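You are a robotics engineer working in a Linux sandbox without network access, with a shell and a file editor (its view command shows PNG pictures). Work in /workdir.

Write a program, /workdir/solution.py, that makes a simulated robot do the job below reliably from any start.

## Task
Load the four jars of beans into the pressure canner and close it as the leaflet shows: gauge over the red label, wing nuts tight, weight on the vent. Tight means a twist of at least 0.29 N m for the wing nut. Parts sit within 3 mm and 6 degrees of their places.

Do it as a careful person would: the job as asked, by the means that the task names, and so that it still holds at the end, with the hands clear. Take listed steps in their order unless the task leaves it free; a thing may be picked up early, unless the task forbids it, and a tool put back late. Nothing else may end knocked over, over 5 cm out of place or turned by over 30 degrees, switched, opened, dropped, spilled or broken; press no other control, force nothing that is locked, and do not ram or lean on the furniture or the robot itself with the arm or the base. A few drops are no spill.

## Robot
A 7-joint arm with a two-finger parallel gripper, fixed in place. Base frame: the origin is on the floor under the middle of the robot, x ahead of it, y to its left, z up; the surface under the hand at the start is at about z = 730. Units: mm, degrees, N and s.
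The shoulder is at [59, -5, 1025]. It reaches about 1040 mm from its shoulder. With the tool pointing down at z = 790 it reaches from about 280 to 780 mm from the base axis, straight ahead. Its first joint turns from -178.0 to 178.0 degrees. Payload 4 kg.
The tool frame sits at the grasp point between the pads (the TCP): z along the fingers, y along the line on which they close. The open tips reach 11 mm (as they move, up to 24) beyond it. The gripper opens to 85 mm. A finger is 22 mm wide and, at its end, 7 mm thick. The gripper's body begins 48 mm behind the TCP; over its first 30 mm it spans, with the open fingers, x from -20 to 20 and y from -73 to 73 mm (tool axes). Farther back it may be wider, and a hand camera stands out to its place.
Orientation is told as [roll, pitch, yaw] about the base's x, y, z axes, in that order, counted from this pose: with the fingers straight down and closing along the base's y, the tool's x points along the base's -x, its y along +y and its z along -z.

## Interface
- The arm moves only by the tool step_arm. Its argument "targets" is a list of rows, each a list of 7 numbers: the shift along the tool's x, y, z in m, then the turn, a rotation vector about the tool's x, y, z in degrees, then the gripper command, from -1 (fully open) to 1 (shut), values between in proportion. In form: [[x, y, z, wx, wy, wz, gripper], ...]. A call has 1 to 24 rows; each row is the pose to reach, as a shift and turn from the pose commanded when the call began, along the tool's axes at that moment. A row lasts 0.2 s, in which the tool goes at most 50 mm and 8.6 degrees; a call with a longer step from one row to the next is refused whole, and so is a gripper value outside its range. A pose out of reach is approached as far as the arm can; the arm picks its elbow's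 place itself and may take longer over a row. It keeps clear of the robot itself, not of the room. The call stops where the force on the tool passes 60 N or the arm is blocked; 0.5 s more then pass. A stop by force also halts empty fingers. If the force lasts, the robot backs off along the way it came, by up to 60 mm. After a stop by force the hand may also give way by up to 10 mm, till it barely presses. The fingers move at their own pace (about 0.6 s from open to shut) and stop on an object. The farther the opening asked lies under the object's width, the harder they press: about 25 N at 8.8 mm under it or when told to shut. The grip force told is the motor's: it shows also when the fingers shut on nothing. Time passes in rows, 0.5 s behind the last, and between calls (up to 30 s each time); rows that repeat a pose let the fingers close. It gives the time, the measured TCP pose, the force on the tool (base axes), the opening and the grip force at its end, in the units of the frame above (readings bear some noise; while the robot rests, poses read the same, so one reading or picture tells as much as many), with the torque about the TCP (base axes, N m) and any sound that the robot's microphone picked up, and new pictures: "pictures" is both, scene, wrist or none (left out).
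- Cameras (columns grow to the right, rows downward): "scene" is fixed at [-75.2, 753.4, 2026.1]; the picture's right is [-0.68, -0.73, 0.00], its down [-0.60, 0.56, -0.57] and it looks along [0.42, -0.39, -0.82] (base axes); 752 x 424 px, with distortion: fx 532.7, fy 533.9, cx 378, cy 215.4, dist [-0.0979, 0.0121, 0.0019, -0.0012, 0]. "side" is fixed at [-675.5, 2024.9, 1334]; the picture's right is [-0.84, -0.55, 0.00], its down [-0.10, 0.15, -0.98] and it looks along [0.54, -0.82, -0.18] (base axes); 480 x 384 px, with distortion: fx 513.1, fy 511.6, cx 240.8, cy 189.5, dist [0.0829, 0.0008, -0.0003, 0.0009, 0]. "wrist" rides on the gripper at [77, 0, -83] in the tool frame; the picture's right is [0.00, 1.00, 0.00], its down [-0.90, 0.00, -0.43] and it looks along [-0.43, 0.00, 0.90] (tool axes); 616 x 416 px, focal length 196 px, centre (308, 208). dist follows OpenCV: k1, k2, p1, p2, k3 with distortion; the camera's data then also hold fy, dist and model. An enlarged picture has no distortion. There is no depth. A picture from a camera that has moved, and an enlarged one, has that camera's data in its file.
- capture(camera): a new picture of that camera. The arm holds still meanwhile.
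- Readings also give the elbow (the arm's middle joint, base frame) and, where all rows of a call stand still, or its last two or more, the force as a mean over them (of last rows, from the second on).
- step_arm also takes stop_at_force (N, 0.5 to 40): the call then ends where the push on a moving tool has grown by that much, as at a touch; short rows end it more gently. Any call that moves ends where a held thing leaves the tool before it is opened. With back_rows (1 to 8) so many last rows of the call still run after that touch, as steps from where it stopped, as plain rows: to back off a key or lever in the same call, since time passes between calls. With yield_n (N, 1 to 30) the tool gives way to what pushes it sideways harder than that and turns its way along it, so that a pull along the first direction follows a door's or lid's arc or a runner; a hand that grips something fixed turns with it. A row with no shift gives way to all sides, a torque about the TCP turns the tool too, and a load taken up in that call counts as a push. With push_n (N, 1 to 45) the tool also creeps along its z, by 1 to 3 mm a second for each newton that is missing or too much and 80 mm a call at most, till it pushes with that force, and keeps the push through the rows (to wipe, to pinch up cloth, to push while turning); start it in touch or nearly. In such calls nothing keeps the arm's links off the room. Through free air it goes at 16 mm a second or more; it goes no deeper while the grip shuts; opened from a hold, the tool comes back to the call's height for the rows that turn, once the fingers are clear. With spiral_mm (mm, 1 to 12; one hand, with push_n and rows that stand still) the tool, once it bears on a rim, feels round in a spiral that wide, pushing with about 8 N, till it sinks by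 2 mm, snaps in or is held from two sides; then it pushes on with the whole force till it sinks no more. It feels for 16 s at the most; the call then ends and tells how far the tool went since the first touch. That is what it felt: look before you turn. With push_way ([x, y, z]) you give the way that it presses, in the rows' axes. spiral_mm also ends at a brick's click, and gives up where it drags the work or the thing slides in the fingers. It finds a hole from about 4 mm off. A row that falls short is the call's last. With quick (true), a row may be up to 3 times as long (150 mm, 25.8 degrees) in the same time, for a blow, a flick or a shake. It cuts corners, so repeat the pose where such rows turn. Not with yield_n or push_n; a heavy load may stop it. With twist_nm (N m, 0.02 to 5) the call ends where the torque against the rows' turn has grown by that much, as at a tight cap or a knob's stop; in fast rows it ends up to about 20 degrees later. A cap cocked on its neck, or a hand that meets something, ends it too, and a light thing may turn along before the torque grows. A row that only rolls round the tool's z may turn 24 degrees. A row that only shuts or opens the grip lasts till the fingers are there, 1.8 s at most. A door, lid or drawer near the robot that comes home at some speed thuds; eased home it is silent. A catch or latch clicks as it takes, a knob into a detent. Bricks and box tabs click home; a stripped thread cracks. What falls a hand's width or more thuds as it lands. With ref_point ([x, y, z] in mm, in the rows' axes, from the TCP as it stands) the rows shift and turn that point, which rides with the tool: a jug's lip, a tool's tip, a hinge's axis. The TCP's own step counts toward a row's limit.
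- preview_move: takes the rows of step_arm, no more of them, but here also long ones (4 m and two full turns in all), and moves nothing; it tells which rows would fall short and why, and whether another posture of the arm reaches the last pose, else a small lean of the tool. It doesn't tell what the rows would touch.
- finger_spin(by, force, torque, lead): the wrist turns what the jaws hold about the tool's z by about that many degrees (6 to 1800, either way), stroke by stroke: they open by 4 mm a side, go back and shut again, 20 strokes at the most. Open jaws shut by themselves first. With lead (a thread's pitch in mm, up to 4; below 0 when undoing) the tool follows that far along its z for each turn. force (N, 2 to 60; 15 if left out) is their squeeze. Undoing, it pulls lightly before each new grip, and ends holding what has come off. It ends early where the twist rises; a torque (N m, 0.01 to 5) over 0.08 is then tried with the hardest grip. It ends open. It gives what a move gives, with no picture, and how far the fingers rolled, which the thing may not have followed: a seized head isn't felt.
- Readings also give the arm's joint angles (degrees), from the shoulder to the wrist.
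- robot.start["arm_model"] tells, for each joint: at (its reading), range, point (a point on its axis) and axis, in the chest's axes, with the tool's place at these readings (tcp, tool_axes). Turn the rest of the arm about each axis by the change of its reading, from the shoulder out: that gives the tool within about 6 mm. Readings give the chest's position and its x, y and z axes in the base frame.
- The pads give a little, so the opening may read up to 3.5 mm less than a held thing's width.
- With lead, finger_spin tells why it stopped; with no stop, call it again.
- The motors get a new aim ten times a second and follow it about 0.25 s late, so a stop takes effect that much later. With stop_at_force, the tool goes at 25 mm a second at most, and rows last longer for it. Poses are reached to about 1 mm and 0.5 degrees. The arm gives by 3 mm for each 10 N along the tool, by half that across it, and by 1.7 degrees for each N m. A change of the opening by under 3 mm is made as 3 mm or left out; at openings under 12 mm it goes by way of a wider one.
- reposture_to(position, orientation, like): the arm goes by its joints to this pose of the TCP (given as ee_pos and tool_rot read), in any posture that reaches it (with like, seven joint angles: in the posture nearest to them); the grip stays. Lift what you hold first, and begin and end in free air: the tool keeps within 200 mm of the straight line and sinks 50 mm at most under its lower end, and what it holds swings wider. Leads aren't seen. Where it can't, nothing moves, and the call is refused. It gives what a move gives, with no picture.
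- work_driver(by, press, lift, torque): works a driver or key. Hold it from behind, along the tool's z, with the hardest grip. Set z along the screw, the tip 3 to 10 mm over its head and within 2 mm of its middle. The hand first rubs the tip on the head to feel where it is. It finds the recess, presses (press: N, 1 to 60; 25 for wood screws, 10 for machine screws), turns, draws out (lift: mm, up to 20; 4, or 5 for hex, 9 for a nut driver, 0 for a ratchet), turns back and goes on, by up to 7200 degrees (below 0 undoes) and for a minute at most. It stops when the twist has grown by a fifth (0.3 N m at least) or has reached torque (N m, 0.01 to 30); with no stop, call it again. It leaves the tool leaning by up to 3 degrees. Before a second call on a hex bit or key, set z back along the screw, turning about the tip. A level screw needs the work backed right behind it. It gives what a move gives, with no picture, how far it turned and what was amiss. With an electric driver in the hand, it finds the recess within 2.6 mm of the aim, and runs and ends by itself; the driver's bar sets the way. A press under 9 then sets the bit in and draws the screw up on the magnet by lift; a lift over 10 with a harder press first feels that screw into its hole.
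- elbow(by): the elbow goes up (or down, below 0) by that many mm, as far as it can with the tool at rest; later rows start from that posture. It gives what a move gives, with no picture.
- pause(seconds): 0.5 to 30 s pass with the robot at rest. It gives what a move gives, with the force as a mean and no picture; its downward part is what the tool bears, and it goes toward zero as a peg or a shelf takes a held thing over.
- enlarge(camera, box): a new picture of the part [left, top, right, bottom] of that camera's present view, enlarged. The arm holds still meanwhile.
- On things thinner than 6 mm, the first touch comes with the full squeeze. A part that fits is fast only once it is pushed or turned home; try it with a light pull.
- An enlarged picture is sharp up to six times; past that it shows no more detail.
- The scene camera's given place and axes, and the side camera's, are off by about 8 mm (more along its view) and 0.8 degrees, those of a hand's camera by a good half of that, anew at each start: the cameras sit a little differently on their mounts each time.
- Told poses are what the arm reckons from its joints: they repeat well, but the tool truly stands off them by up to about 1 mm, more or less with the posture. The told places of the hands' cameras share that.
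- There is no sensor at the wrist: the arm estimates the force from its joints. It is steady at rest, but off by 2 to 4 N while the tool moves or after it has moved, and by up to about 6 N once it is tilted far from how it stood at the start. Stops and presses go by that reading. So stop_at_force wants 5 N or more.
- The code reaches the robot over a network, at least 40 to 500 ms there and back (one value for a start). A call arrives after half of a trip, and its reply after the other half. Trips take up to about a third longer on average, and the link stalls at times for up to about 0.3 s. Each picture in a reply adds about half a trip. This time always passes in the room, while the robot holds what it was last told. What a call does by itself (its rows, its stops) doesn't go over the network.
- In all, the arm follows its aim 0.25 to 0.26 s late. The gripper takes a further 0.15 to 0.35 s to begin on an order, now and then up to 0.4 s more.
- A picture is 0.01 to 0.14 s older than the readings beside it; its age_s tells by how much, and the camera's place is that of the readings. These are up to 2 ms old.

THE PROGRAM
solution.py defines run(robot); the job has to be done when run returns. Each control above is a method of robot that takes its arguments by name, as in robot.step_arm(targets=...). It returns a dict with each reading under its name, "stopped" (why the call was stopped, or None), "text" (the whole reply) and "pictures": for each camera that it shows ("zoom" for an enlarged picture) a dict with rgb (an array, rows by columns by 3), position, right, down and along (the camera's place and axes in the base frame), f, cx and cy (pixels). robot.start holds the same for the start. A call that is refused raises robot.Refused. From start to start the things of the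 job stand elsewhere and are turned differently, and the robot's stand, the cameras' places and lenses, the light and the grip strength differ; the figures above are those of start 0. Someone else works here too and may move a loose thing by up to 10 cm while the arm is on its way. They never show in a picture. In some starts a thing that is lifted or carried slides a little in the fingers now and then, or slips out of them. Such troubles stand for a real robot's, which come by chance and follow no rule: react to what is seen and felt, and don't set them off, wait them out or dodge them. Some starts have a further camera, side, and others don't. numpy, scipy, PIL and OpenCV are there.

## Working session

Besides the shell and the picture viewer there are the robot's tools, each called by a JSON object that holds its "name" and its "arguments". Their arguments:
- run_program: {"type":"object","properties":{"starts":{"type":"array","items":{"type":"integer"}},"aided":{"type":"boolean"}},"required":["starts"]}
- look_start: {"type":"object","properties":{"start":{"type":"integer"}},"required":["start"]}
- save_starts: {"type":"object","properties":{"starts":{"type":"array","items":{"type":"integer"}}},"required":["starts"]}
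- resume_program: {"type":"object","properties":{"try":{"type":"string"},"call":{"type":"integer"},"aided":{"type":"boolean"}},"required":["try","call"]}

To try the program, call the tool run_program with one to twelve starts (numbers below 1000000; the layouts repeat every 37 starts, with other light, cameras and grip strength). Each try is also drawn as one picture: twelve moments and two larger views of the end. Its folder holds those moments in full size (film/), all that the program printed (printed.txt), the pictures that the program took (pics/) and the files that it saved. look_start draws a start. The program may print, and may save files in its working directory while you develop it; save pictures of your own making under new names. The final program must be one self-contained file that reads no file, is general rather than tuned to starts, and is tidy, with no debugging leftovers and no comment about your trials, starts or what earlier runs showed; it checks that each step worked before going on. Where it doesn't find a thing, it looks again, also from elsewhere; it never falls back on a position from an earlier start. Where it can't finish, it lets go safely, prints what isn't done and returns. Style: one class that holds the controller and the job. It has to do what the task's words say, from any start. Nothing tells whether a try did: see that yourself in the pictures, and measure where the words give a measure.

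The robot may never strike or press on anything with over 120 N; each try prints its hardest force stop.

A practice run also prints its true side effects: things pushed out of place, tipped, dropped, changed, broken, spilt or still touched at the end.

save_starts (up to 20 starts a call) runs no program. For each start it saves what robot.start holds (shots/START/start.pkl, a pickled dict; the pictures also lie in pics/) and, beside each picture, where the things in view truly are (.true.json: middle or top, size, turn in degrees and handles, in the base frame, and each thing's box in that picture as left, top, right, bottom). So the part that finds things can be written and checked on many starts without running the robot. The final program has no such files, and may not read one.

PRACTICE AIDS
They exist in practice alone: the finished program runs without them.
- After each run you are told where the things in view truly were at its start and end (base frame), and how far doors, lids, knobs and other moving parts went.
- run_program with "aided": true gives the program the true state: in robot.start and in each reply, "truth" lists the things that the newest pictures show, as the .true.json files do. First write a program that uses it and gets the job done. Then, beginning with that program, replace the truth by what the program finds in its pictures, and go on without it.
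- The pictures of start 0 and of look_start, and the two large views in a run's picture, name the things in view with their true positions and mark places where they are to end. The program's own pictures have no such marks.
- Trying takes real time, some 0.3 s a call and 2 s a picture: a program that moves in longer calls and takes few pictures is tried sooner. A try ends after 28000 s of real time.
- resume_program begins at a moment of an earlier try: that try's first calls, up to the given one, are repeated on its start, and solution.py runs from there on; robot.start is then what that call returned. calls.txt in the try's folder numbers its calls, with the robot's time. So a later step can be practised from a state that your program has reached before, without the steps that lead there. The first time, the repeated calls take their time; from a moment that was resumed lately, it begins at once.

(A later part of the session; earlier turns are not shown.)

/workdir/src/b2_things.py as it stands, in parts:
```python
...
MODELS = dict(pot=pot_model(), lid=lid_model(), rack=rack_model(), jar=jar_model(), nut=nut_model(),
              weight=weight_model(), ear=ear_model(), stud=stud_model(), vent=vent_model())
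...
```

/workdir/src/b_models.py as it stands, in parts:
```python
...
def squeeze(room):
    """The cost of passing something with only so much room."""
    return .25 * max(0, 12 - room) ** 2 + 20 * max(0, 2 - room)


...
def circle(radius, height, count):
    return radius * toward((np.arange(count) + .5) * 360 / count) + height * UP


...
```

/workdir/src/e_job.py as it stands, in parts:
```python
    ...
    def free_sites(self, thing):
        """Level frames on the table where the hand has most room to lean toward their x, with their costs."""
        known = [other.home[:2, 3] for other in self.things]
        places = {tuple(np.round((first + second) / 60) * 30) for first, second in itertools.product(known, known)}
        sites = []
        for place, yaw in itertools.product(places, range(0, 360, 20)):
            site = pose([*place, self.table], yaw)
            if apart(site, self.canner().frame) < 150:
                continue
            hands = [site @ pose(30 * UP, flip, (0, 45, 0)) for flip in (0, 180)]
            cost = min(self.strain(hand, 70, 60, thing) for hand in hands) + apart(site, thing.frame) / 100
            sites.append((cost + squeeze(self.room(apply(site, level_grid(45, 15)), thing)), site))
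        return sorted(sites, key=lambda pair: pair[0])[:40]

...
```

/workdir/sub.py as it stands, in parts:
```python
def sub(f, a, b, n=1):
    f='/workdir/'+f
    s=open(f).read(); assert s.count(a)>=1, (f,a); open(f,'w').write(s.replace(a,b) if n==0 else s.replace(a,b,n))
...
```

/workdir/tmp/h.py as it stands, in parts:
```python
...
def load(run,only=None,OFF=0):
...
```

```bash
cd /workdir; cat src/d_sight.py; cat src/dev_run.py; cat mk.sh mkfinal.sh mkres.py; cat tmp/b1.py; ls runs | tail -20
```

```text
    # ---------------------------------------------------------------- sight

    def project(self, view, points, mount_error=None):
        camera = view.camera @ (self.mount_error if mount_error is None else mount_error)
        seen = (points - camera[:3, 3]) @ camera[:3, :3]
        return view.centre + view.focal * seen[..., :2] / np.maximum(seen[..., 2:], 1.)

    @staticmethod
    def scale(view, kind, frame):
        """Pixels for each mm at a thing."""
        return view.focal / max(apply(np.linalg.inv(view.camera) @ frame, MODELS[kind].middle * UP)[2], 30.)

    def profiles(self, view, edges, frame, reach):
        """The picture along the normals of model edges, up to reach pixels to either side."""
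        pixels = self.project(view, apply(frame, edges[:, :3]))
        along = self.project(view, apply(frame, edges[:, :3] + .1 * np.cross(edges[:, 3:6], edges[:, 6:9]))) - pixels
        normals = along[:, ::-1] * [1, -1] / (np.linalg.norm(along, axis=1)[:, None] + 1e-9)
        offsets = np.linspace(-reach, reach, 2 * int(np.clip(2 * reach, 3, 16)) + 1)
        tensor = sample(view.tensor, pixels[:, None] + offsets[:, None] * normals[:, None], cv2.INTER_CUBIC)
        across, down = normals.T[..., None]
        aligned = tensor[..., 0] * (across ** 2 - down ** 2) + tensor[..., 1] * 2 * across * down
        clear = sample(view.clear, pixels[None], cv2.INTER_NEAREST)[0] > 0
        agreement = aligned.mean(1) / (np.abs(tensor[..., 2]).mean(1) + FAINT_EDGE * min(1, 1.5 / reach))
        return SimpleNamespace(pixels=pixels, normals=normals, offsets=offsets, clear=clear,
                               strength=np.sqrt(np.maximum(aligned, 0)), agreement=agreement * clear)

    @staticmethod
    def facing(kind, view, frame):
        """The model's sharp edges, and those of its soft ones that lie on its outline."""
        edges = MODELS[kind].edges
        rays = apply(np.linalg.inv(frame), view.camera[:3, 3]) - edges[:, :3]
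        return edges[(edges[:, 9] == 0) | ((rays * edges[:, 3:6]).sum(1) * (rays * edges[:, 6:9]).sum(1) < 0)]

    def visible(self, kind, view, frame, traced=None):
        """The model's edges, or traced ones, that neither the thing itself nor a thing of another kind hides."""
        edges = self.facing(kind, view, frame) if traced is None else traced
        places = apply(frame, edges[:, :3])
        rays = view.camera[:3, 3] - places
        rays /= np.linalg.norm(rays, axis=1)[:, None]
        points = places[:, None] + np.r_[2:12:2, 12:170:6][:, None] * rays[:, None]
        screens = [(kind, frame)] * (traced is None) + [
            (thing.kind, thing.frame) for thing in self.things
            if thing.kind != kind and not (MODELS[kind].fixed and thing.seated)
            and apart(thing.frame, frame) < MODELS[kind].extent + MODELS[thing.kind].extent]
        shown = np.ones(len(edges), bool)
        for other, place in screens:
            shown[shown] = clearance(MODELS[other].solids, apply(np.linalg.inv(place), points[shown])).min(1) > -.2
        return edges[shown]

    def in_view(self, kind, view, frame):
        return len(self.visible(kind, view, frame)) > .4 * len(self.facing(kind, view, frame))

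    def match(self, view, edges, frame, reach):
        """The model edges that have a picture edge nearby, that edge's pixels and its normals."""
        seen = self.profiles(view, edges, frame, reach + 1)
        before, here, after = seen.strength[:, :-2], seen.strength[:, 1:-1], seen.strength[:, 2:]
        offsets = seen.offsets[1:-1]
        peaks = np.sqrt(here) * (here >= before) * (here > after) * (here ** 2 > FAINT_EDGE / 2)
        best = np.arange(len(edges)), np.argmax(peaks * np.exp(-.5 * (offsets / reach) ** 2), axis=1)
        found = seen.clear & (peaks[best] > 0)
        between = (before - after)[best] / np.minimum((before - 2 * here + after)[best], -1e-9) / 2
        shifts = offsets[best[1]] + between * (offsets[1] - offsets[0])
        return edges[found], (seen.pixels + shifts[:, None] * seen.normals)[found], seen.normals[found]

    def fit(self, kind, views, frame, slack=ON_TABLE, pivot=None, mount_slack=(0.,) * 6, spread=4., edges=None):
        """Lay a model's edges, or the given ones, on those in the pictures, starting within spread mm of them.

        slack tells how far the thing may shift and turn along the pivot's axes, and mount_slack
        the same for the camera on its mount.
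        """
        slack = np.r_[slack, mount_slack]
        free, prior = np.eye(12)[slack > 0], np.diag(slack[slack > 0] ** -2.)
        pivot = frame if pivot is None else pivot
        within, mount_error = np.linalg.inv(pivot) @ frame, self.mount_error

        def moved(change):
            change = change @ free
            return (pivot @ pose(change[:3], lean=change[3:6]) @ within,
                    mount_error @ pose(change[6:9], lean=change[9:]))

        def misses(change):
            thing, camera = moved(change)
            return np.concatenate([
                ((self.project(view, apply(thing, rows[:, :3]), camera) - pixels) * normals).sum(1) * 3 / reach
                for view, reach, (rows, pixels, normals) in zip(views, reaches, matches)])

        change = np.zeros(len(free))
        shown = [self.visible(kind, view, frame) if edges is None else edges for view in views]
        if min(map(len, shown)) < 8:
            return frame
        for width in np.geomspace(spread, .4, 7):
            reaches = [max(1.5, width * self.scale(view, kind, frame)) for view in views]
            matches = [self.match(view, rows, frame, reach) for view, rows, reach in zip(views, shown, reaches)]
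            miss = misses(change)
            slopes = np.array([misses(change + .01 * axis) - miss for axis in np.eye(len(free))]).T / .01
            step = np.zeros(len(free))
            for _ in range(6):
                weighed = slopes.T / (1 + (miss + slopes @ step) ** 2) * min(1, 40 * len(views) / (len(miss) + 1))
                step = -np.linalg.solve(weighed @ slopes + prior, weighed @ miss + prior @ change)
            change = change + step
            frame, self.mount_error = moved(change)
        return frame

    def support(self, kind, view, frame):
        """How well a picture bears out a thing at this pose, from 0 to 1."""
        reach = max(1.5, .5 * self.scale(view, kind, frame))
        edges = self.visible(kind, view, frame)
        if len(edges) < 8:
            return 0.
        seen = self.profiles(view, edges, frame, reach)
        return seen.agreement.sum() / max(seen.clear.sum(), .25 * len(self.facing(kind, view, frame)))

    def trace(self, kind, view, frame):
        """A thing's edges as this picture shows them: the model's, each moved onto the nearest picture edge."""
        edges = self.visible(kind, view, frame)
        if len(edges) < 8:
            return edges
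        edges, pixels, _ = self.match(view, edges, frame, max(1.5, .5 * self.scale(view, kind, frame)))
        camera = np.linalg.inv(frame) @ view.camera @ self.mount_error
        depth = apply(np.linalg.inv(camera), edges[:, :3])[:, 2:]
        edges[:, :3] = apply(camera, np.hstack([(pixels - view.centre) / view.focal * depth, depth]))
        return edges

    def likeness(self, view, edges, frame):
        """The share of traced edges that a picture shows just where this pose puts them."""
        if len(edges) < 8:
            return 0.
        found, pixels, normals = self.match(view, edges, frame, 1.5)
        misses = ((self.project(view, apply(frame, found[:, :3])) - pixels) * normals).sum(1)
        return (np.abs(misses) < .7).sum() / len(edges)

    def spots(self, kind, view, frame, span, count):
        """The poses, up to span from this one, where the picture best shows the model's circles."""
        shape = MODELS[kind]
        cell = max(shape.cell, .7 / self.scale(view, kind, frame))
        steps = np.arange(-(span + shape.circles[0][0]) // cell - 3, (span + shape.circles[0][0]) // cell + 5) * cell
        x, y = np.meshgrid(steps, steps)
        blurred = cv2.GaussianBlur(view.shades, (0, 0), max(.3, .5 * cell * self.scale(view, kind, frame)))
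        score = 0
        for radius, height in shape.circles:
            pixels = self.project(view, apply(frame, np.dstack([x, y, np.full_like(x, height)])))
            tensor = edge_tensor(sample(blurred, pixels))
            weight = sample(view.clear, pixels, cv2.INTER_NEAREST) / (tensor[..., 2] + FAINT_EDGE)
            near = np.arange(-(radius // cell) - 2, radius // cell + 3)
            near = near + 1j * near[:, None]
            band = np.exp(-.5 * ((np.abs(near) - radius / cell) / .6) ** 2)
            kernel = band / band.sum() * np.exp(2j * np.angle(near))
            for index, part in enumerate((kernel.real, kernel.imag)):
                score = score + cv2.filter2D(tensor[..., index] * weight, -1, part, borderType=cv2.BORDER_CONSTANT)
        score[np.hypot(x, y) > span] = 0
        found = []
        for _ in range(count):
            best = np.unravel_index(score.argmax(), score.shape)
            if score[best] > .15 * len(shape.circles):
                found.append(frame @ pose((x[best], y[best], 0)))
            score[np.hypot(x - x[best], y - y[best]) < shape.circles[0][0] / 2] = 0
        return found

    def best_turn(self, kind, view, frame):
        """The pose turned about its axis so that the model's edges agree best with the picture."""
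        shape = MODELS[kind]
        reach = max(1.5, (1.5 if kind == "rack" else shape.cell) * self.scale(view, kind, frame))
        step = 5 if kind == "nut" else 1.5
        turns = [frame @ pose(yaw=yaw) for yaw in np.arange(-shape.turns / 2, shape.turns / 2 + 1, step)]
        return max(turns, key=lambda turn: self.profiles(
            view, self.facing(kind, view, turn), turn, reach).agreement.mean())

    def sightings(self, kind, view, frame, span, count=3, depth=0.):
        """Likely poses of a thing within span mm of this one and depth mm of its level, the best first."""
        found = []
        for height in np.arange(-depth, depth + 1, 7):
            for spot in self.spots(kind, view, raised(frame, height), span, count):
                spot = self.fit(kind, [view], self.best_turn(kind, view, spot), (30, 30, depth, 0, 0, 10),
                                spread=1.5 * MODELS[kind].cell)
                found.append((self.support(kind, view, spot), spot))
        return best_first(found)

    def lying(self, kind, view, place, span):
        """Likely poses of a fallen thing within span mm of a place on the table or the lid, the best first.

        The picture is from above. What tells the thing is its tint, and on the table an outline filled with
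        other than wood; on the lid, which is as grey as the thing, the outline itself.
        """
        shape = MODELS[kind]
        middle, cell = place + shape.fallen.height * UP, 1 + shape.top / 30
        on_lid = place[2] > self.table + DOME
        tints = tint(view.rgb) - self.white
        foreign = np.float32(view.clear * ~among(tints, self.wood - .2, self.wood + .2))
        own = np.float32(view.clear * among(tints, *shape.tint))
        field = cv2.GaussianBlur(view.tensor, (0, 0), .4 * cell * self.scale(view, kind, pose(place)))
        field = field[..., :2] / (field[..., 2:] + FAINT_EDGE / 2)
        shifts, grid = level_grid(span, cell), level_grid(20 * cell, cell)
        moves = (self.project(view, middle + shifts) - self.project(view, middle))[:, None]

        def filled(image, frame, points):
            return sample(image, moves + self.project(view, apply(frame, thinned(points, 70)))).mean(1)

        def outlined(frame):
            seen = self.profiles(view, thinned(self.facing(kind, view, frame), 70), frame, 1.)
            across, down = seen.normals.T
            doubled = np.c_[across ** 2 - down ** 2, 2 * across * down]
            return (sample(field, moves + seen.pixels) * doubled).sum(2).mean(1)

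        trials = []
        for tilt, roll in shape.fallen.rests:
            rest = pose(yaw=roll, lean=(0, tilt, 0)) @ pose(-shape.top / 2 * UP)
            columns = apply(np.linalg.inv(rest), grid + np.arange(-14, 15, 2)[:, None, None] * UP)
            depth = clearance(shape.solids, columns).min(0)
            body = cap = depth < -1
            if shape.fallen.tinted:
                cap = body & (columns[0, :, 2] > shape.fallen.tinted)
                body = body & ~cap
            around = (depth > 3) & (depth < 3 + 2 * cell)
            for yaw in range(0, 360, 10):
                bed = pose(middle, yaw)
                if on_lid:
                    scores = outlined(bed @ rest)
                else:
                    scores = filled(foreign, bed, grid[body]) - filled(foreign, bed, grid[around])
                scores *= np.sqrt(filled(own, bed, grid[cap]))
                trials.append((scores.max(), pose(shifts[scores.argmax()]) @ bed @ rest))
        axis = stations((0, 0, 0), shape.top * UP, 5)
        trials = [(score, frame) for score, frame in trials if self.room(apply(frame, axis), from_above=on_lid) > 3]
        found = [(score, self.settle(kind, view, frame, 2 * cell)) for score, frame in best_first(trials)[:12]]
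        return best_first([(score * self.support(kind, view, frame), frame) for score, frame in found
                           if self.in_view(kind, view, frame)])

    def settle(self, kind, view, frame, spread, rise=0.):
        """The pose of a thing that stands or lies near this one, with its slant kept and its height within rise."""
        shape = MODELS[kind]
        return self.fit(kind, [view], frame, (30, 30, rise, 0, 0, 10 * bool(shape.turns or not upright(frame))),
                        pose(apply(frame, shape.top / 2 * UP)), spread=spread)

    def tints(self, view, points):
        """The tints at those of the points that are in view."""
        pixels = self.project(view, points)[None]
        return tint(sample(view.rgb, pixels))[sample(view.clear, pixels, cv2.INTER_NEAREST) > 0] - self.white

    def share(self, view, points, low, high):
        """The share of these points that show a tint in this range."""
        tints = self.tints(view, points)
        return among(tints, low, high).sum() / max(len(tints), len(points) / 3)

    def looks_right(self, kind, view, frame):
        """Whether that place is in view, and what is there has the thing's colour and stands on the table."""
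        shape = MODELS[kind]
        around = apply(frame, circle(.8 * shape.extent, 0, 24))
        return (self.in_view(kind, view, frame) and self.share(view, apply(frame, shape.face), *shape.tint) > .5
                and self.share(view, around, self.wood - .2, self.wood + .2) > .2)

import json, traceback
np.set_printoptions(precision=1, suppress=True, linewidth=200)
KIND = {'canner pot': 'pot', 'canner lid': 'lid', 'jar rack': 'rack', 'bean jar': 'jar', 'wing nut': 'nut', 'vent weight': 'weight'}
MID = dict(pot=(17, 83.5), lid=(16.5, 38), rack=(0, 62), jar=(0, 52), nut=(0, 12), weight=(0, 20))
class Spy:
    def __init__(self, robot): self._r = robot; self.truth = []; self.n = 0; self.pics = 0
    def __getattr__(self, name):
        a = getattr(self._r, name)
        if name in ('start', 'Refused'): return a
        def f(*p, **k):
            self.n += 1
            r = a(*p, **k)
            if name in ('capture', 'enlarge'): self.pics += 1; self.truth = [t for t in r.get('truth', []) if t['name'] in KIND]
            return r
        return f
class Dev(Canner):
    log = []
    def versus(self, kind, frame):
        p = apply(frame, [MID[kind][0], 0, MID[kind][1]])
        T = [t for t in self.robot.truth if KIND[t['name']] == kind]
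        if not T: return ''
        t = min(T, key=lambda t: np.linalg.norm(t['centre'] - p))
        return 'true%s tilt %s/%.0f' % (t['centre'] - p, t['tilt'], np.linalg.norm(split(frame)[2]))
    def make_view(self, picture, opening):
        import sys
        f = sys._getframe(); names = []
        while f and len(names) < 7:
            names.append(f.f_code.co_name); f = f.f_back
        self.log.append(dict(tag=' '.join(n for n in names if n not in ('make_view', 'snap', 'work', 'run', '<module>')), opening=opening, truth=self.robot.truth, clock=self.reading['clock'], call=self.robot.n, pic=self.robot.pics,
                             mount_error=self.mount_error.tolist(), white=self.white.tolist(), wood=self.wood.tolist(), table=self.table, mount=self.mount.tolist(), offsets=np.array(self.offsets[-9:]).tolist(),
                             things=[dict(kind=t.kind, frame=t.frame.tolist(), seated=t.seated, held=t is self.held) for t in self.things]))
        return super().make_view(picture, opening)
    def note(self, reply):
        ok = super().note(reply)
        if reply['stopped'] and 'force on the tool changed' not in reply['stopped'] and 'torque grew' not in reply['stopped']: print('  STOP', reply['clock'], reply['stopped'])
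        for l in reply['text'].split('\n'):
            if 'sound' in l or 'heard' in l: print('  SOUND', reply['clock'], l)
        return ok
def run(robot):
    import builtins
    lines = []
    globals()['print'] = lambda *a: lines.append('%4d %s' % (c.robot.n, ' '.join(map(str, a))))
    c = Dev.__new__(Dev); c.log = []; c.__init__(Spy(robot))
    try: end = 'DONE' if c.work() else 'FAILED ' + lines[-1]
    except RuntimeError as e: end = 'FAILED %s' % e
    except Exception: end = traceback.format_exc()
    if c.log: c.log[-1]['total'] = c.robot.pics
    json.dump(c.log, open('log.json', 'w'))
    open('dev.txt', 'w').write('\n'.join(lines + [end, '']))
    builtins.print(end, c.reading['clock'])
cd /workdir; cat src/a_head.py src/b_models.py src/b2_things.py src/c_arm.py src/d_sight.py src/e_job.py src/${1:-dev_run}.py > solution.py; python3 -c "import solution" && wc -l solution.py
cd /workdir; cat src/a_head.py src/b_models.py src/b2_things.py src/c_arm.py src/d_sight.py src/e_job.py src/final.py | grep -v '#dev$' > solution.py; python3 -c "import solution" && wc -l solution.py; grep -n "print" solution.py
"usage: mkres.py run call body.py -> solution.py that resumes with the state logged at/before that call"
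import sys, json, glob, subprocess, pickle
run, call, body = sys.argv[1], int(sys.argv[2]), sys.argv[3]
d = sorted(glob.glob('/workdir/runs/%s*' % run), key=len)[0]
log = json.load(open(d + '/log.json'))
l = dict([l for l in log if l['call'] <= call][-1]); l['truth'] = []
l['homes'] = [t['frame'] for t in next(e for e in log if len(e['things']) == 11)['things']]
w = json.load(open(d + '/pics/000_wrist.json'))
s = pickle.load(open('/workdir/shots/0/start.pkl', 'rb'))
dev = open('/workdir/src/dev_run.py').read()
dev = dev.replace("c = Dev.__new__(Dev); c.log = []; c.__init__(Spy(robot))", "c = resumed(robot)").replace("c.work()", "experiment(c)")
dev += '''
STATE = json.loads(%r)
def resumed(robot):
    c = Dev.__new__(Dev); c.log = []; c.robot = Spy(robot); c.reading = {}; c.held = None; c.grasp = EYE; c.last_lost = None; c.offsets = STATE.get("offsets", [[.65,.6,-.7]])
    c.note(robot.start); S = STATE
    robot.start.setdefault('pictures', {})
    robot.start['pictures']['wrist'] = dict(rgb=np.zeros((416, 616, 3)), f=%r, cx=%r, cy=%r)
    c.shoulder = np.array([60., 0, 1025]); c.table = S['table']
    for k in ('mount', 'mount_error', 'white', 'wood'): setattr(c, k, np.array(S[k]))
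    if 'offsets' not in S:
        m = c.mount.copy(); c.mount[:3,3] = CAMERA_PLACE
    c.things = [SimpleNamespace(kind=t['kind'], frame=np.array(t['frame']), seated=t['seated'], home=np.array(t["frame"]), missed=[], width=c.reading['width']) for t in S['things']]
    for t, h in zip(c.things, S['homes']):
        if t.seated: t.home = np.array(h)
    c.opening = c.reading['width']
    for t, a in zip(c.things, S['things']):
        if a['held']: c.held = t; c.grasp = np.linalg.inv(t.frame) @ c.hand; c.opening = 0
    return c
''' % (json.dumps(l), w['f'], w['cx'], w['cy'])
open('/workdir/src/dev_tmp.py', 'w').write(dev + open(body).read())
subprocess.run(['sh', '/workdir/mk.sh', 'dev_tmp'])
def experiment(c):
    c.things=[t for t in c.things if t.kind!='weight']; c.held=None
    c.last_lost=pose([598,509,930])
    c.put_weight_on(); c.free_hand()
    return True
046_start22
046_start23
046_start24
046_start25
047_start50
047_start51
047_start52
047_start53
047_start54
047_start55
048_start51
048_start56
048_start57
048_start58
048_start59
048_start60
048_start61
048_start62
049_start56
050_start56
```

```bash
cd /workdir; cat runs/050_start56/dev.txt | head -80; ls runs/050_start56 runs/050_start56/pics | head -80; cat runs/050_start56/calls.txt | sed -n 1,5p | cut -c1-200
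```

```text
   6   lying weight 80 [35.7 34.9 23.3] true[ 1.7 -2.  -0. ] tilt 87/90
   7   lying weight 15 [33.1 32.1 22.1] true[ 1.6 -1.7 -0. ] tilt 87/90
   7 FOUND weight [592.1 510.9 913. ] -35.56135096672353 [ 73.2 -52.3   0. ] true[ 1.6 -1.7 -0. ] tilt 87/90
   7 TURN weight 108.4 31.2 False [581.  495.5 924.4] 54.43864903327647 [ 8.1 -5.8  0. ] [450.  300.  757.4] 160.00000000000003 [ 3.4  9.4 -0. ]
  12   measure weight 0.59 [-0.7  0.   0.1] [-0.   0.3  0. ] true[ 2.1 -1.9 -0. ] tilt 87/90
  15   measure weight 0.78 [0.2 0.  0.4] [ 0.  -0.3 -0. ] true[ 2.3 -1.6 -0. ] tilt 87/90
  17   hold weight 0.78 [ 0.   0.  -0.3] [ 0.  -0.6 -0. ] true[ 1.3 -1.9 -0. ] tilt 87/90
  19 held weight 0.8 was 0.56 0 [0.2 0.1 0.4] [ 0.8  0.9 -0. ] true[ 1.6 -1.8 -0.8] tilt 87/89
  25 held weight 0.64 was 0.55 0 [-0.3 -0.  -0.5] [ 1.4 -0.9  0. ] true[ 1.1 -1.6 -0.4] tilt 88/90
  28 down [-0.6  0.7 -0. ] [ 0.3  0.  -0. ] true[ 1.3  0.9 28.4] tilt 88/90
  30 TURN weight 21.2 31.2 True [458.  297.1 756.6] -19.99999999999999 [15.4 42.3 -0. ] [808.2 259.6 757.8] 80.0 [44.3 -7.8  0. ]
  38   measure weight 0.74 [1.4 0.  0.1] [-0.   0.3  0. ] true[-0.6 -2.  -0. ] tilt 87/90
  42   measure weight 0.86 [-1.1  0.  -2.4] [-0.   1.5  0. ] true[ 1.9 -2.3 -0. ] tilt 87/90
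  44   hold weight 0.86 [ 1.7  0.  -0.2] [ 0.  -0.2 -0. ] true[ 2.5 -2.9 -0. ] tilt 87/90
  45 MISHAP the weight slipped out of the fingers [459.  298.7 796. ] None
  47   SOUND 1658.2 heard: thud, thud, thud
  53   lying weight 80 [5.2 5.1 4.4] true[-111.5 -176.7 -726. ] tilt 180/90
  56   lying weight 80 [4.4 4.3 3.9] true[-308.6   20.8 -726. ] tilt 180/90
  65   lying weight 80 [0.2 0.2 0.2] true[ -66.3  -15.1 -726. ] tilt 180/90
  68   lying weight 80 [2.2 1.1 1.1] true[ -25.1 -273.1 -726. ] tilt 180/90
  71   lying weight 80 [2.5 2.  1.9] true[-336.1   36.3 -726. ] tilt 180/90
  79   lying weight 80 [-0. -0. -0.] true[ 123.8  -57.2 -726. ] tilt 180/90
  84   lying weight 80 [0. 0. 0.] true[-154.6  224.4 -726. ] tilt 180/90
  92   lying weight 80 [ 0. -0.  0.] true[-435.4  -53.8 -726. ] tilt 180/90
  96   lying weight 80 [2.9 2.8 2.3] true[  53.2 -340.9 -726. ] tilt 180/90
  99   lying weight 80 [0. 0. 0.] true[ -16.2 -334.3 -726. ] tilt 180/90
 103   lying weight 80 [4.9 4.7 4.6] true[-455.6  167.  -726. ] tilt 180/90
 107   lying weight 80 [4.9] true[-297.5 -391.5 -726. ] tilt 180/90
 110   lying weight 80 [0. 0. 0.] true[-437.    86.5 -726. ] tilt 180/90
 113   lying weight 80 [9.4 9.  8.8] true[-443.4 -186.9 -726. ] tilt 180/90
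 118   lying weight 80 [2.4 2.  1.9] true[  81.8 -379.6 -726. ] tilt 180/90
 124   lying weight 80 [2.6 2.2 2.1] true[-526.3  224.  -726. ] tilt 180/90
 127   lying weight 80 [4.5 4.  1.6] true[-505.1 -442.8 -726. ] tilt 180/90
 132   lying weight 80 [0. 0. 0.] true[ 157.8 -107.6 -726. ] tilt 180/90
 138   lying weight 80 [0. 0. 0.] true[-157.5  362.4 -726. ] tilt 180/90
 144   lying weight 80 [ 0. -0. -0.] true[-157.4 -473.6 -726. ] tilt 180/90
 149   lying weight 80 [-0. -0. -0.] true[-575.9  -55.2 -726. ] tilt 180/90
 154   lying weight 80 [0. 0. 0.] true[ 258.7 -199.1 -726. ] tilt 180/90
 159   lying weight 80 [-0. -0. -0.] true[ -16.1  362.8 -726. ] tilt 180/90
 165   lying weight 80 [0. 0. 0.] true[ -16.1 -468.5 -726. ] tilt 180/90
 170   lying weight 80 [4.9 4.8 4.7] true[-445.3  210.2 -726. ] tilt 180/90
 174   lying weight 80 [6.  3.3 3.3] true[-456.9 -538.5 -726. ] tilt 180/90
 179   lying weight 80 [0. 0. 0.] true[-712.    45.5 -726. ] tilt 180/90
 182   lying weight 80 [ 0. -0.  0.] true[-578.8 -193.2 -726. ] tilt 180/90
 187   lying weight 80 [4.1 3.9 3.9] true[ 174.5 -462.  -726. ] tilt 180/90
 190   lying weight 80 [1.4 1.2 1.1] true[  49.9 -630.4 -726. ] tilt 180/90
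 196   lying weight 80 [5.4 4.7 2.7] true[-521.5  239.7 -726. ] tilt 180/90
 199   lying weight 80 [0.9 0.9 0.6] true[-610.2  178.6 -726. ] tilt 180/90
 205   lying weight 80 [2.8 2.4 1. ] true[ 240.8 -536.  -726. ] tilt 180/90
 211   lying weight 80 [1.1 0.5 0.4] true[-574.2  219.8 -726. ] tilt 180/90
 221 posture [14.6, 8.8, 41.3, 93.1, -8.7, 59.7, 8.6]
 225 posture [53.1, 15.8, -60.5, 90.8, 19.8, 61.8, -16.7]
 229 posture [-6.2, 10.2, 53.8, 93.6, -12.8, 60.2, 12.1]
 238 posture [-9.3, -17.3, -44.3, 109.4, -20.7, 64.5, 25.3]
 251 MISHAP not found: weight [ 581.  -366.9 1094.3] None
 260   lying weight 80 [4.8 4.8 4.5] true[-170.8 -117.4 -726. ] tilt 180/90
 263   lying weight 80 [4.4 4.3 4.2] true[-246.1  -42.7 -726. ] tilt 180/90
 272   lying weight 80 [0.1 0.1 0.1] true[ -64.1  -17.6 -726. ] tilt 180/90
 275   lying weight 80 [2.9 2.7 2.3] true[ -94.6 -203.5 -726. ] tilt 180/90
 275 posture [31.4, 8.1, -35.5, 93.4, 6.6, 59.5, -5.5]
 279   lying weight 80 [1.1 1.  1. ] true[-344.4   52.4 -726. ] tilt 180/90
 287   lying weight 80 [0.2 0.1 0.1] true[  86.6 -112.4 -726. ] tilt 180/90
 292   lying weight 80 [0. 0. 0.] true[-155.9   93.4 -726. ] tilt 180/90
 300   lying weight 80 [ 0.  0. -0.] true[-450.2 -206.5 -726. ] tilt 180/90
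 304   lying weight 80 [4.2 3.6 3.3] true[  24.9 -312.4 -726. ] tilt 180/90
 307   lying weight 80 [0. 0. 0.] true[ -16.9 -333.5 -726. ] tilt 180/90
 311   lying weight 80 [5.  4.3 4.2] true[-454.7  165.8 -726. ] tilt 180/90
 318   lying weight 80 [0. 0. 0.] true[-440.2   85.8 -726. ] tilt 180/90
 321   lying weight 80 [14.9 10.7  0.7] true[-438.8 -191.1 -726. ] tilt 180/90
 326   lying weight 80 [2.2 2.2 1.1] true[  96.3 -394.4 -726. ] tilt 180/90
 332   lying weight 80 [3.7 2.6 1. ] true[-526.9  223.5 -726. ] tilt 180/90
 335   lying weight 80 [4.8 4.1 4. ] true[-502.1 -437.9 -726. ] tilt 180/90
 340   lying weight 80 [0.1 0.1 0. ] true[ 182.9 -118.4 -726. ] tilt 180/90
 346   lying weight 80 [0. 0. 0.] true[-155.1  364.  -726. ] tilt 180/90
 352   lying weight 80 [-0. -0. -0.] true[-154.8 -477.5 -726. ] tilt 180/90
 357   lying weight 80 [-0. -0. -0.] true[-573.1  -56.2 -726. ] tilt 180/90
 362   lying weight 80 [0. 0. 0.] true[ 263.3 -192.5 -726. ] tilt 180/90
 367   lying weight 80 [0.1 0.  0. ] true[ -96.5  226.7 -726. ] tilt 180/90
 373   lying weight 80 [-0.  0.  0.] true[ -18.8 -474.  -726. ] tilt 180/90
 378   lying weight 80 [4.8 4.1 4. ] true[-445.3  210.8 -726. ] tilt 180/90
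runs/050_start56:
calls.txt
dev.txt
film
film.png
log.json
pics
printed.txt
solution.py

runs/050_start56/pics:
1001_wrist.json
1001_wrist.png
1002_zoom.json
1002_zoom.png
1006_wrist.json
1006_wrist.png
1007_zoom.json
1007_zoom.png
1011_wrist.json
1011_wrist.png
1012_zoom.json
1012_zoom.png
1017_wrist.json
1017_wrist.png
1018_zoom.json
1018_zoom.png
1022_wrist.json
1022_wrist.png
1023_zoom.json
1023_zoom.png
1027_wrist.json
1027_wrist.png
1028_zoom.json
1028_zoom.png
1032_wrist.json
1032_wrist.png
1033_zoom.json
1033_zoom.png
1035_wrist.json
1035_wrist.png
1036_zoom.json
1036_zoom.png
1040_wrist.json
1040_wrist.png
1041_zoom.json
1041_zoom.png
1043_wrist.json
1043_wrist.png
1044_zoom.json
1044_zoom.png
1049_wrist.json
1049_wrist.png
1050_zoom.json
1050_zoom.png
1052_wrist.json
1052_wrist.png
1053_zoom.json
1053_zoom.png
1058_wrist.json
1058_wrist.png
1059_zoom.json
1059_zoom.png
1064_wrist.json
1064_wrist.png
1065_zoom.json
1065_zoom.png
1068_wrist.json
1068_wrist.png
1070_wrist.json
1070_wrist.png
1072_wrist.json
1072_wrist.png
1075_wrist.json
1075_wrist.png
1080_wrist.json
1080_wrist.png
1084_wrist.json
1084_wrist.png
1087_wrist.json
1 7.9 s reposture_to
2 8.0 s capture
3 14.1 s step_arm
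4 16.5 s step_arm
5 17.9 s step_arm
```

```bash
cd /workdir; ls shots | head -50; python3 - <<'E'
import json,glob
for s in (0,19,5):
    try:
        t=json.load(open(glob.glob('shots/%d/pics/*scene*.true.json'%s)[0]))
    except Exception as e:
        print(s,e); continue
    T=t if isinstance(t,list) else t.get('things',t)
    print(s)
    for x in T: print('  ',x['name'],x.get('centre'),x.get('size'))
E
```

```text
0
1
10
11
12
13
14
15
16
17
18
19
2
3
4
5
6
7
8
9
0
   canner pot [577.0, 65.0, 813.0] [276.0, 258.0, 167.0]
   jar rack [585.0, 339.0, 792.0] [200.0, 200.0, 124.0]
   bean jar [437.0, 503.0, 782.0] [58.0, 58.0, 104.0]
   bean jar [399.0, 99.0, 782.0] [58.0, 58.0, 104.0]
   bean jar [388.0, 329.0, 782.0] [58.0, 58.0, 104.0]
   bean jar [388.0, 215.0, 782.0] [58.0, 58.0, 104.0]
   canner lid [616.0, -240.0, 768.0] [257.0, 259.0, 77.0]
   vent weight [375.0, -274.0, 750.0] [32.0, 32.0, 40.0]
   wing nut [414.0, -49.0, 742.0] [48.0, 24.0, 24.0]
   wing nut [353.0, -100.0, 742.0] [48.0, 24.0, 24.0]
   wing nut [421.0, -160.0, 742.0] [48.0, 24.0, 24.0]
19
   canner pot [574.0, 478.0, 813.0] [276.0, 258.0, 167.0]
   jar rack [372.0, 693.0, 792.0] [200.0, 200.0, 124.0]
   bean jar [153.0, 642.0, 782.0] [58.0, 58.0, 104.0]
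   bean jar [219.0, 551.0, 782.0] [58.0, 58.0, 104.0]
   bean jar [296.0, 507.0, 782.0] [58.0, 58.0, 104.0]
   bean jar [317.0, 392.0, 782.0] [58.0, 58.0, 104.0]
   canner lid [814.0, 254.0, 768.0] [257.0, 259.0, 77.0]
   vent weight [615.0, 145.0, 750.0] [32.0, 32.0, 40.0]
   wing nut [471.0, 286.0, 742.0] [48.0, 24.0, 24.0]
   wing nut [679.0, 69.0, 742.0] [48.0, 24.0, 24.0]
   wing nut [742.0, -1.0, 742.0] [48.0, 24.0, 24.0]
5
   canner pot [510.0, 472.0, 813.0] [276.0, 258.0, 167.0]
   jar rack [252.0, 714.0, 792.0] [200.0, 200.0, 124.0]
   bean jar [38.0, 639.0, 782.0] [58.0, 58.0, 104.0]
   bean jar [144.0, 553.0, 782.0] [58.0, 58.0, 104.0]
   bean jar [238.0, 487.0, 782.0] [58.0, 58.0, 104.0]
   bean jar [289.0, 417.0, 782.0] [58.0, 58.0, 104.0]
   canner lid [752.0, 272.0, 768.0] [257.0, 259.0, 77.0]
   vent weight [693.0, 21.0, 750.0] [32.0, 32.0, 40.0]
   wing nut [545.0, 195.0, 742.0] [48.0, 24.0, 24.0]
   wing nut [360.0, 346.0, 742.0] [48.0, 24.0, 24.0]
   wing nut [537.0, 106.0, 742.0] [48.0, 24.0, 24.0]
```

View /workdir/runs/050_start56/film.png

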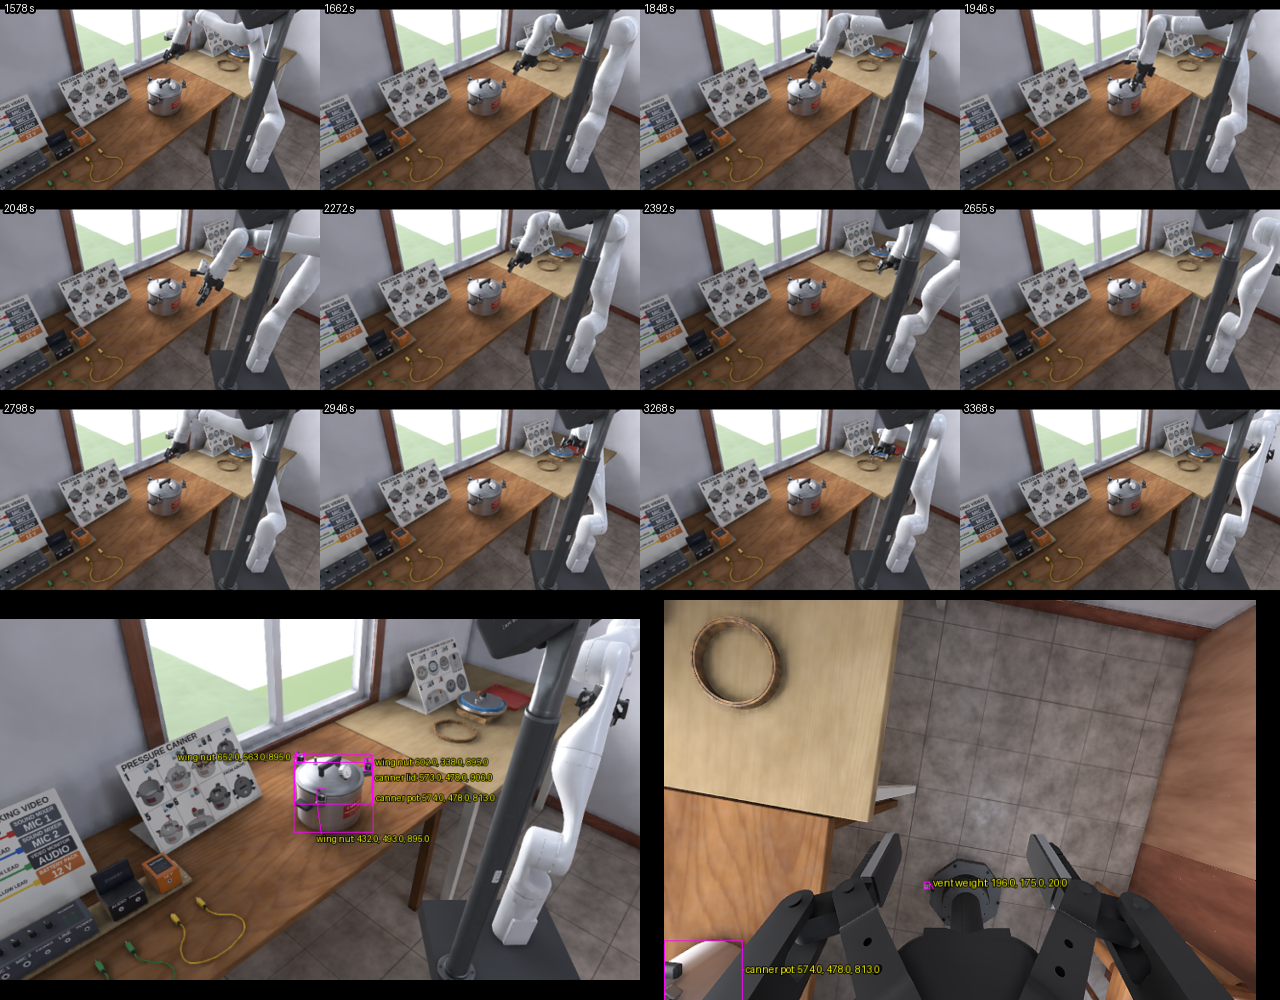

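```bash
cd /workdir; cat sub.py; python3 - <<'E'
from sub import *
sub('src/e_job.py','''        """Level frames on the table where the hand has most room to lean toward their x, with their costs."""
        known = [other.home[:2, 3] for other in self.things]
''','''        """Level frames well inside the table where the hand has room to lean toward their x, with their costs."""
        known = [other.home[:2, 3] for other in self.things]
        border = cv2.convexHull(np.float32(np.vstack([
            home + circle(MODELS[other.kind].extent, 0, 12)[:, :2] for home, other in zip(known, self.things)])))
''')
sub('src/e_job.py','''            sites.append((cost + squeeze(''','''            cost += max(0, 130 - cv2.pointPolygonTest(border, place, True)) / 2
            sites.append((cost + squeeze(''')
E
python3 mkres.py 048_start56 785 tmp/b1.py
```

```text
def sub(f, a, b, n=1):
    f='/workdir/'+f
    s=open(f).read(); assert s.count(a)>=1, (f,a); open(f,'w').write(s.replace(a,b) if n==0 else s.replace(a,b,n))
def between(f, a, b, new):
    f='/workdir/'+f
    s=open(f).read(); i=s.index(a); j=s.index(b,i+1) if b else len(s); open(f,'w').write(s[:i]+new+s[j:])
1753 solution.py
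```

{"name": "resume_program", "arguments": {"try": "048_start56", "call": 785, "aided": true}}

```text
start 56: the program ran to its end; ended at 1729 s after 91 calls; force stops 0; side effects: none; picture: runs/051_start56/film.png
truly, at the start (base frame, mm): canner pot middle [574.0, 478.0, 813.0], turned -42.0 degrees; jar rack middle [372.0, 693.0, 792.0], turned -24.0 degrees; bean jar middle [153.0, 642.0, 782.0], turned 31.0 degrees; bean jar middle [219.0, 551.0, 782.0], turned -39.0 degrees; bean jar middle [296.0, 507.0, 782.0], turned -23.0 degrees; bean jar middle [317.0, 392.0, 782.0], turned -175.0 degrees; canner lid middle [814.0, 254.0, 768.0], turned -157.0 degrees; vent weight middle [615.0, 145.0, 750.0], turned 76.0 degrees; wing nut middle [471.0, 286.0, 742.0], turned -5.0 degrees; wing nut middle [679.0, 69.0, 742.0], turned -1.0 degrees; wing nut middle [742.0, -1.0, 742.0], turned 66.0 degrees
truly, at the end (base frame, mm): canner pot middle [574.0, 478.0, 813.0], turned -42.0 degrees; canner lid middle [573.0, 478.0, 906.0], turned -42.0 degrees; vent weight middle [604.0, 511.0, 923.0], turned -130.0 degrees; wing nut middle [602.0, 338.0, 895.0], turned 8.0 degrees; wing nut middle [432.0, 493.0, 895.0], turned 22.0 degrees; wing nut middle [652.0, 563.0, 895.0], turned -153.0 degrees
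DONE 1728.8
```

```bash
cd /workdir; cat runs/051_start56/dev.txt | cut -c1-220
```

```text
   6   lying weight 80 [36.  35.4 23.4] true[ 1.7 -2.  -0. ] tilt 87/90
   7   lying weight 15 [32.7 32.5 21.7] true[ 1.7 -1.6 -0. ] tilt 87/90
   7 FOUND weight [591.9 510.9 913. ] -35.37540356930999 [ 73.4 -52.1   0. ] true[ 1.7 -1.6 -0. ] tilt 87/90
   7 TURN weight 111.7 31.2 False [580.9 495.4 924.4] 54.624596430690026 [ 8.2 -5.8  0. ] [330.  540.  757.4] -40.00000000000002 [-6.4 -7.7  0. ]
  12   measure weight 0.6 [-0.4  0.   0.2] [-0.   0.4  0. ] true[ 2.  -1.6 -0. ] tilt 87/90
  15   measure weight 0.75 [ 0.   0.  -0.1] [ 0.  -0.6 -0. ] true[ 2.1 -1.8 -0. ] tilt 87/90
  17   hold weight 0.76 [-0.1  0.  -0. ] [ 0.  -1.3 -0. ] true[ 1.6 -2.1 -0. ] tilt 87/90
  19 held weight 0.75 was 0.61 0 [0.3 0.  0.6] [ 0.4  0.6 -0. ] true[ 2.2 -1.4 -1. ] tilt 87/89
  25 held weight 0.82 was 0.46 0 [-0.5 -0.1 -0.9] [-0.1 -1.2  0. ] true[ 1.4 -2.6  0.3] tilt 88/92
  28 down [-0.5 -0.4  0.6] [-0.2  0.1 -0. ] true[ 2.  -3.4 30.3] tilt 88/90
  30 TURN weight 21.3 31.2 True [323.5 545.5 756.6] 140.0 [-28.9 -34.5   0. ] [351.9 546.8 757.8] -40.00000000000002 [-28.9 -34.5   0. ]
  40   measure weight 0.67 [ 2.  -0.   0.6] [ 0. -0. -0.] true[ 2.5 -1.5 -0. ] tilt 87/90
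  44   measure weight 0.7 [-1.6 -0.   1. ] [-0.   3.7  0. ] true[ 3.  -2.4 -0. ] tilt 87/90
  46   hold weight 0.63 [ 0.3 -0.   0.4] [ 0.  -0.1 -0. ] true[ 3.5 -2.4 -0. ] tilt 87/90
  48 held weight 0.81 was 0.81 0 [-0.   0.1  0. ] [0.1 0.3 0. ] true[ 4.  -3.  -0.1] tilt 87/90
  55 held weight 0.56 was 0.51 23 [-0.5  0.  -0.1] [0.4 0.8 0. ] true[ 1.9 -2.1 -1.7] tilt 5/0
  58 down [-0.   0.2  2.4] [0.  0.2 0.1] true[ 2.1 -2.1 25.4] tilt 5/0
  60 posture [91.6, 72.3, 35.8, 45.7, 7.7, 83.8, -117.0]
  62 plan weight 4.5 -15 [ -4.1 -15.5   0. ] [360.  540.  730.2] [64.0, 20.8, 3.5, 75.0, -1.7, 63.8, 1.4]
  71   measure weight 0.78 [0.2 0.4 0. ] [ 0.  0. -0.] true[ 1.8 -1.5 -0.2] tilt 0/0
  73   hold weight 0.72 [0.  0.1 0. ] [ 0.  0. -0.] true[ 1.9 -1.7 -0.2] tilt 0/0
  75 held weight 0.8 was 0.66 0 [-0.2  0.  -0.2] [0.6 0.4 0. ] true[ 2.  -1.2  0.2] tilt 0/0
  79 held weight 0.63 was 0.6 0 [ 0.1  0.1 -0. ] [ 0.   0.1 -0. ] true[ 1.6 -1.8  0.2] tilt 1/0
  82 post 0.52 [-0.1  0.   0. ]
  84 held weight 0.76 was 0.6 0 [ 0.  -0.  -0.2] [-0.3 -0.2 -0. ] true[ 1.5 -2.3  0. ] tilt 0/0
  87 held weight 0.7 was 0.68 0 [-0.2 -0.  -0.2] [-0.1  0.   0. ] true[ 1.4 -1.9 -0.1] tilt 0/0
  87 seat weight 0 [ 0.4 -0.4 -0.2] [-0.  -0.2  0. ] [-0.9, -0.4, 6.3]
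  90   measure weight 0.83 [ 0.7 -0.9  0. ] [ 0.  0. -0.] true[ 1.8 -1.9 -0.2] tilt 0/0
  90 placed weight [ 0.7 -0.9  0. ] [ 0.  0. -0.]
DONE
```

```bash
cd /workdir; rm -rf /tmp/src_bak9; cp -r src /tmp/src_bak9; sh mk.sh; grep -n "pointPolygonTest" solution.py; ls runs | tail -3
```

```text
1730 solution.py
1291:            cost += max(0, 130 - cv2.pointPolygonTest(border, place, True)) / 2
049_start56
050_start56
051_start56
```

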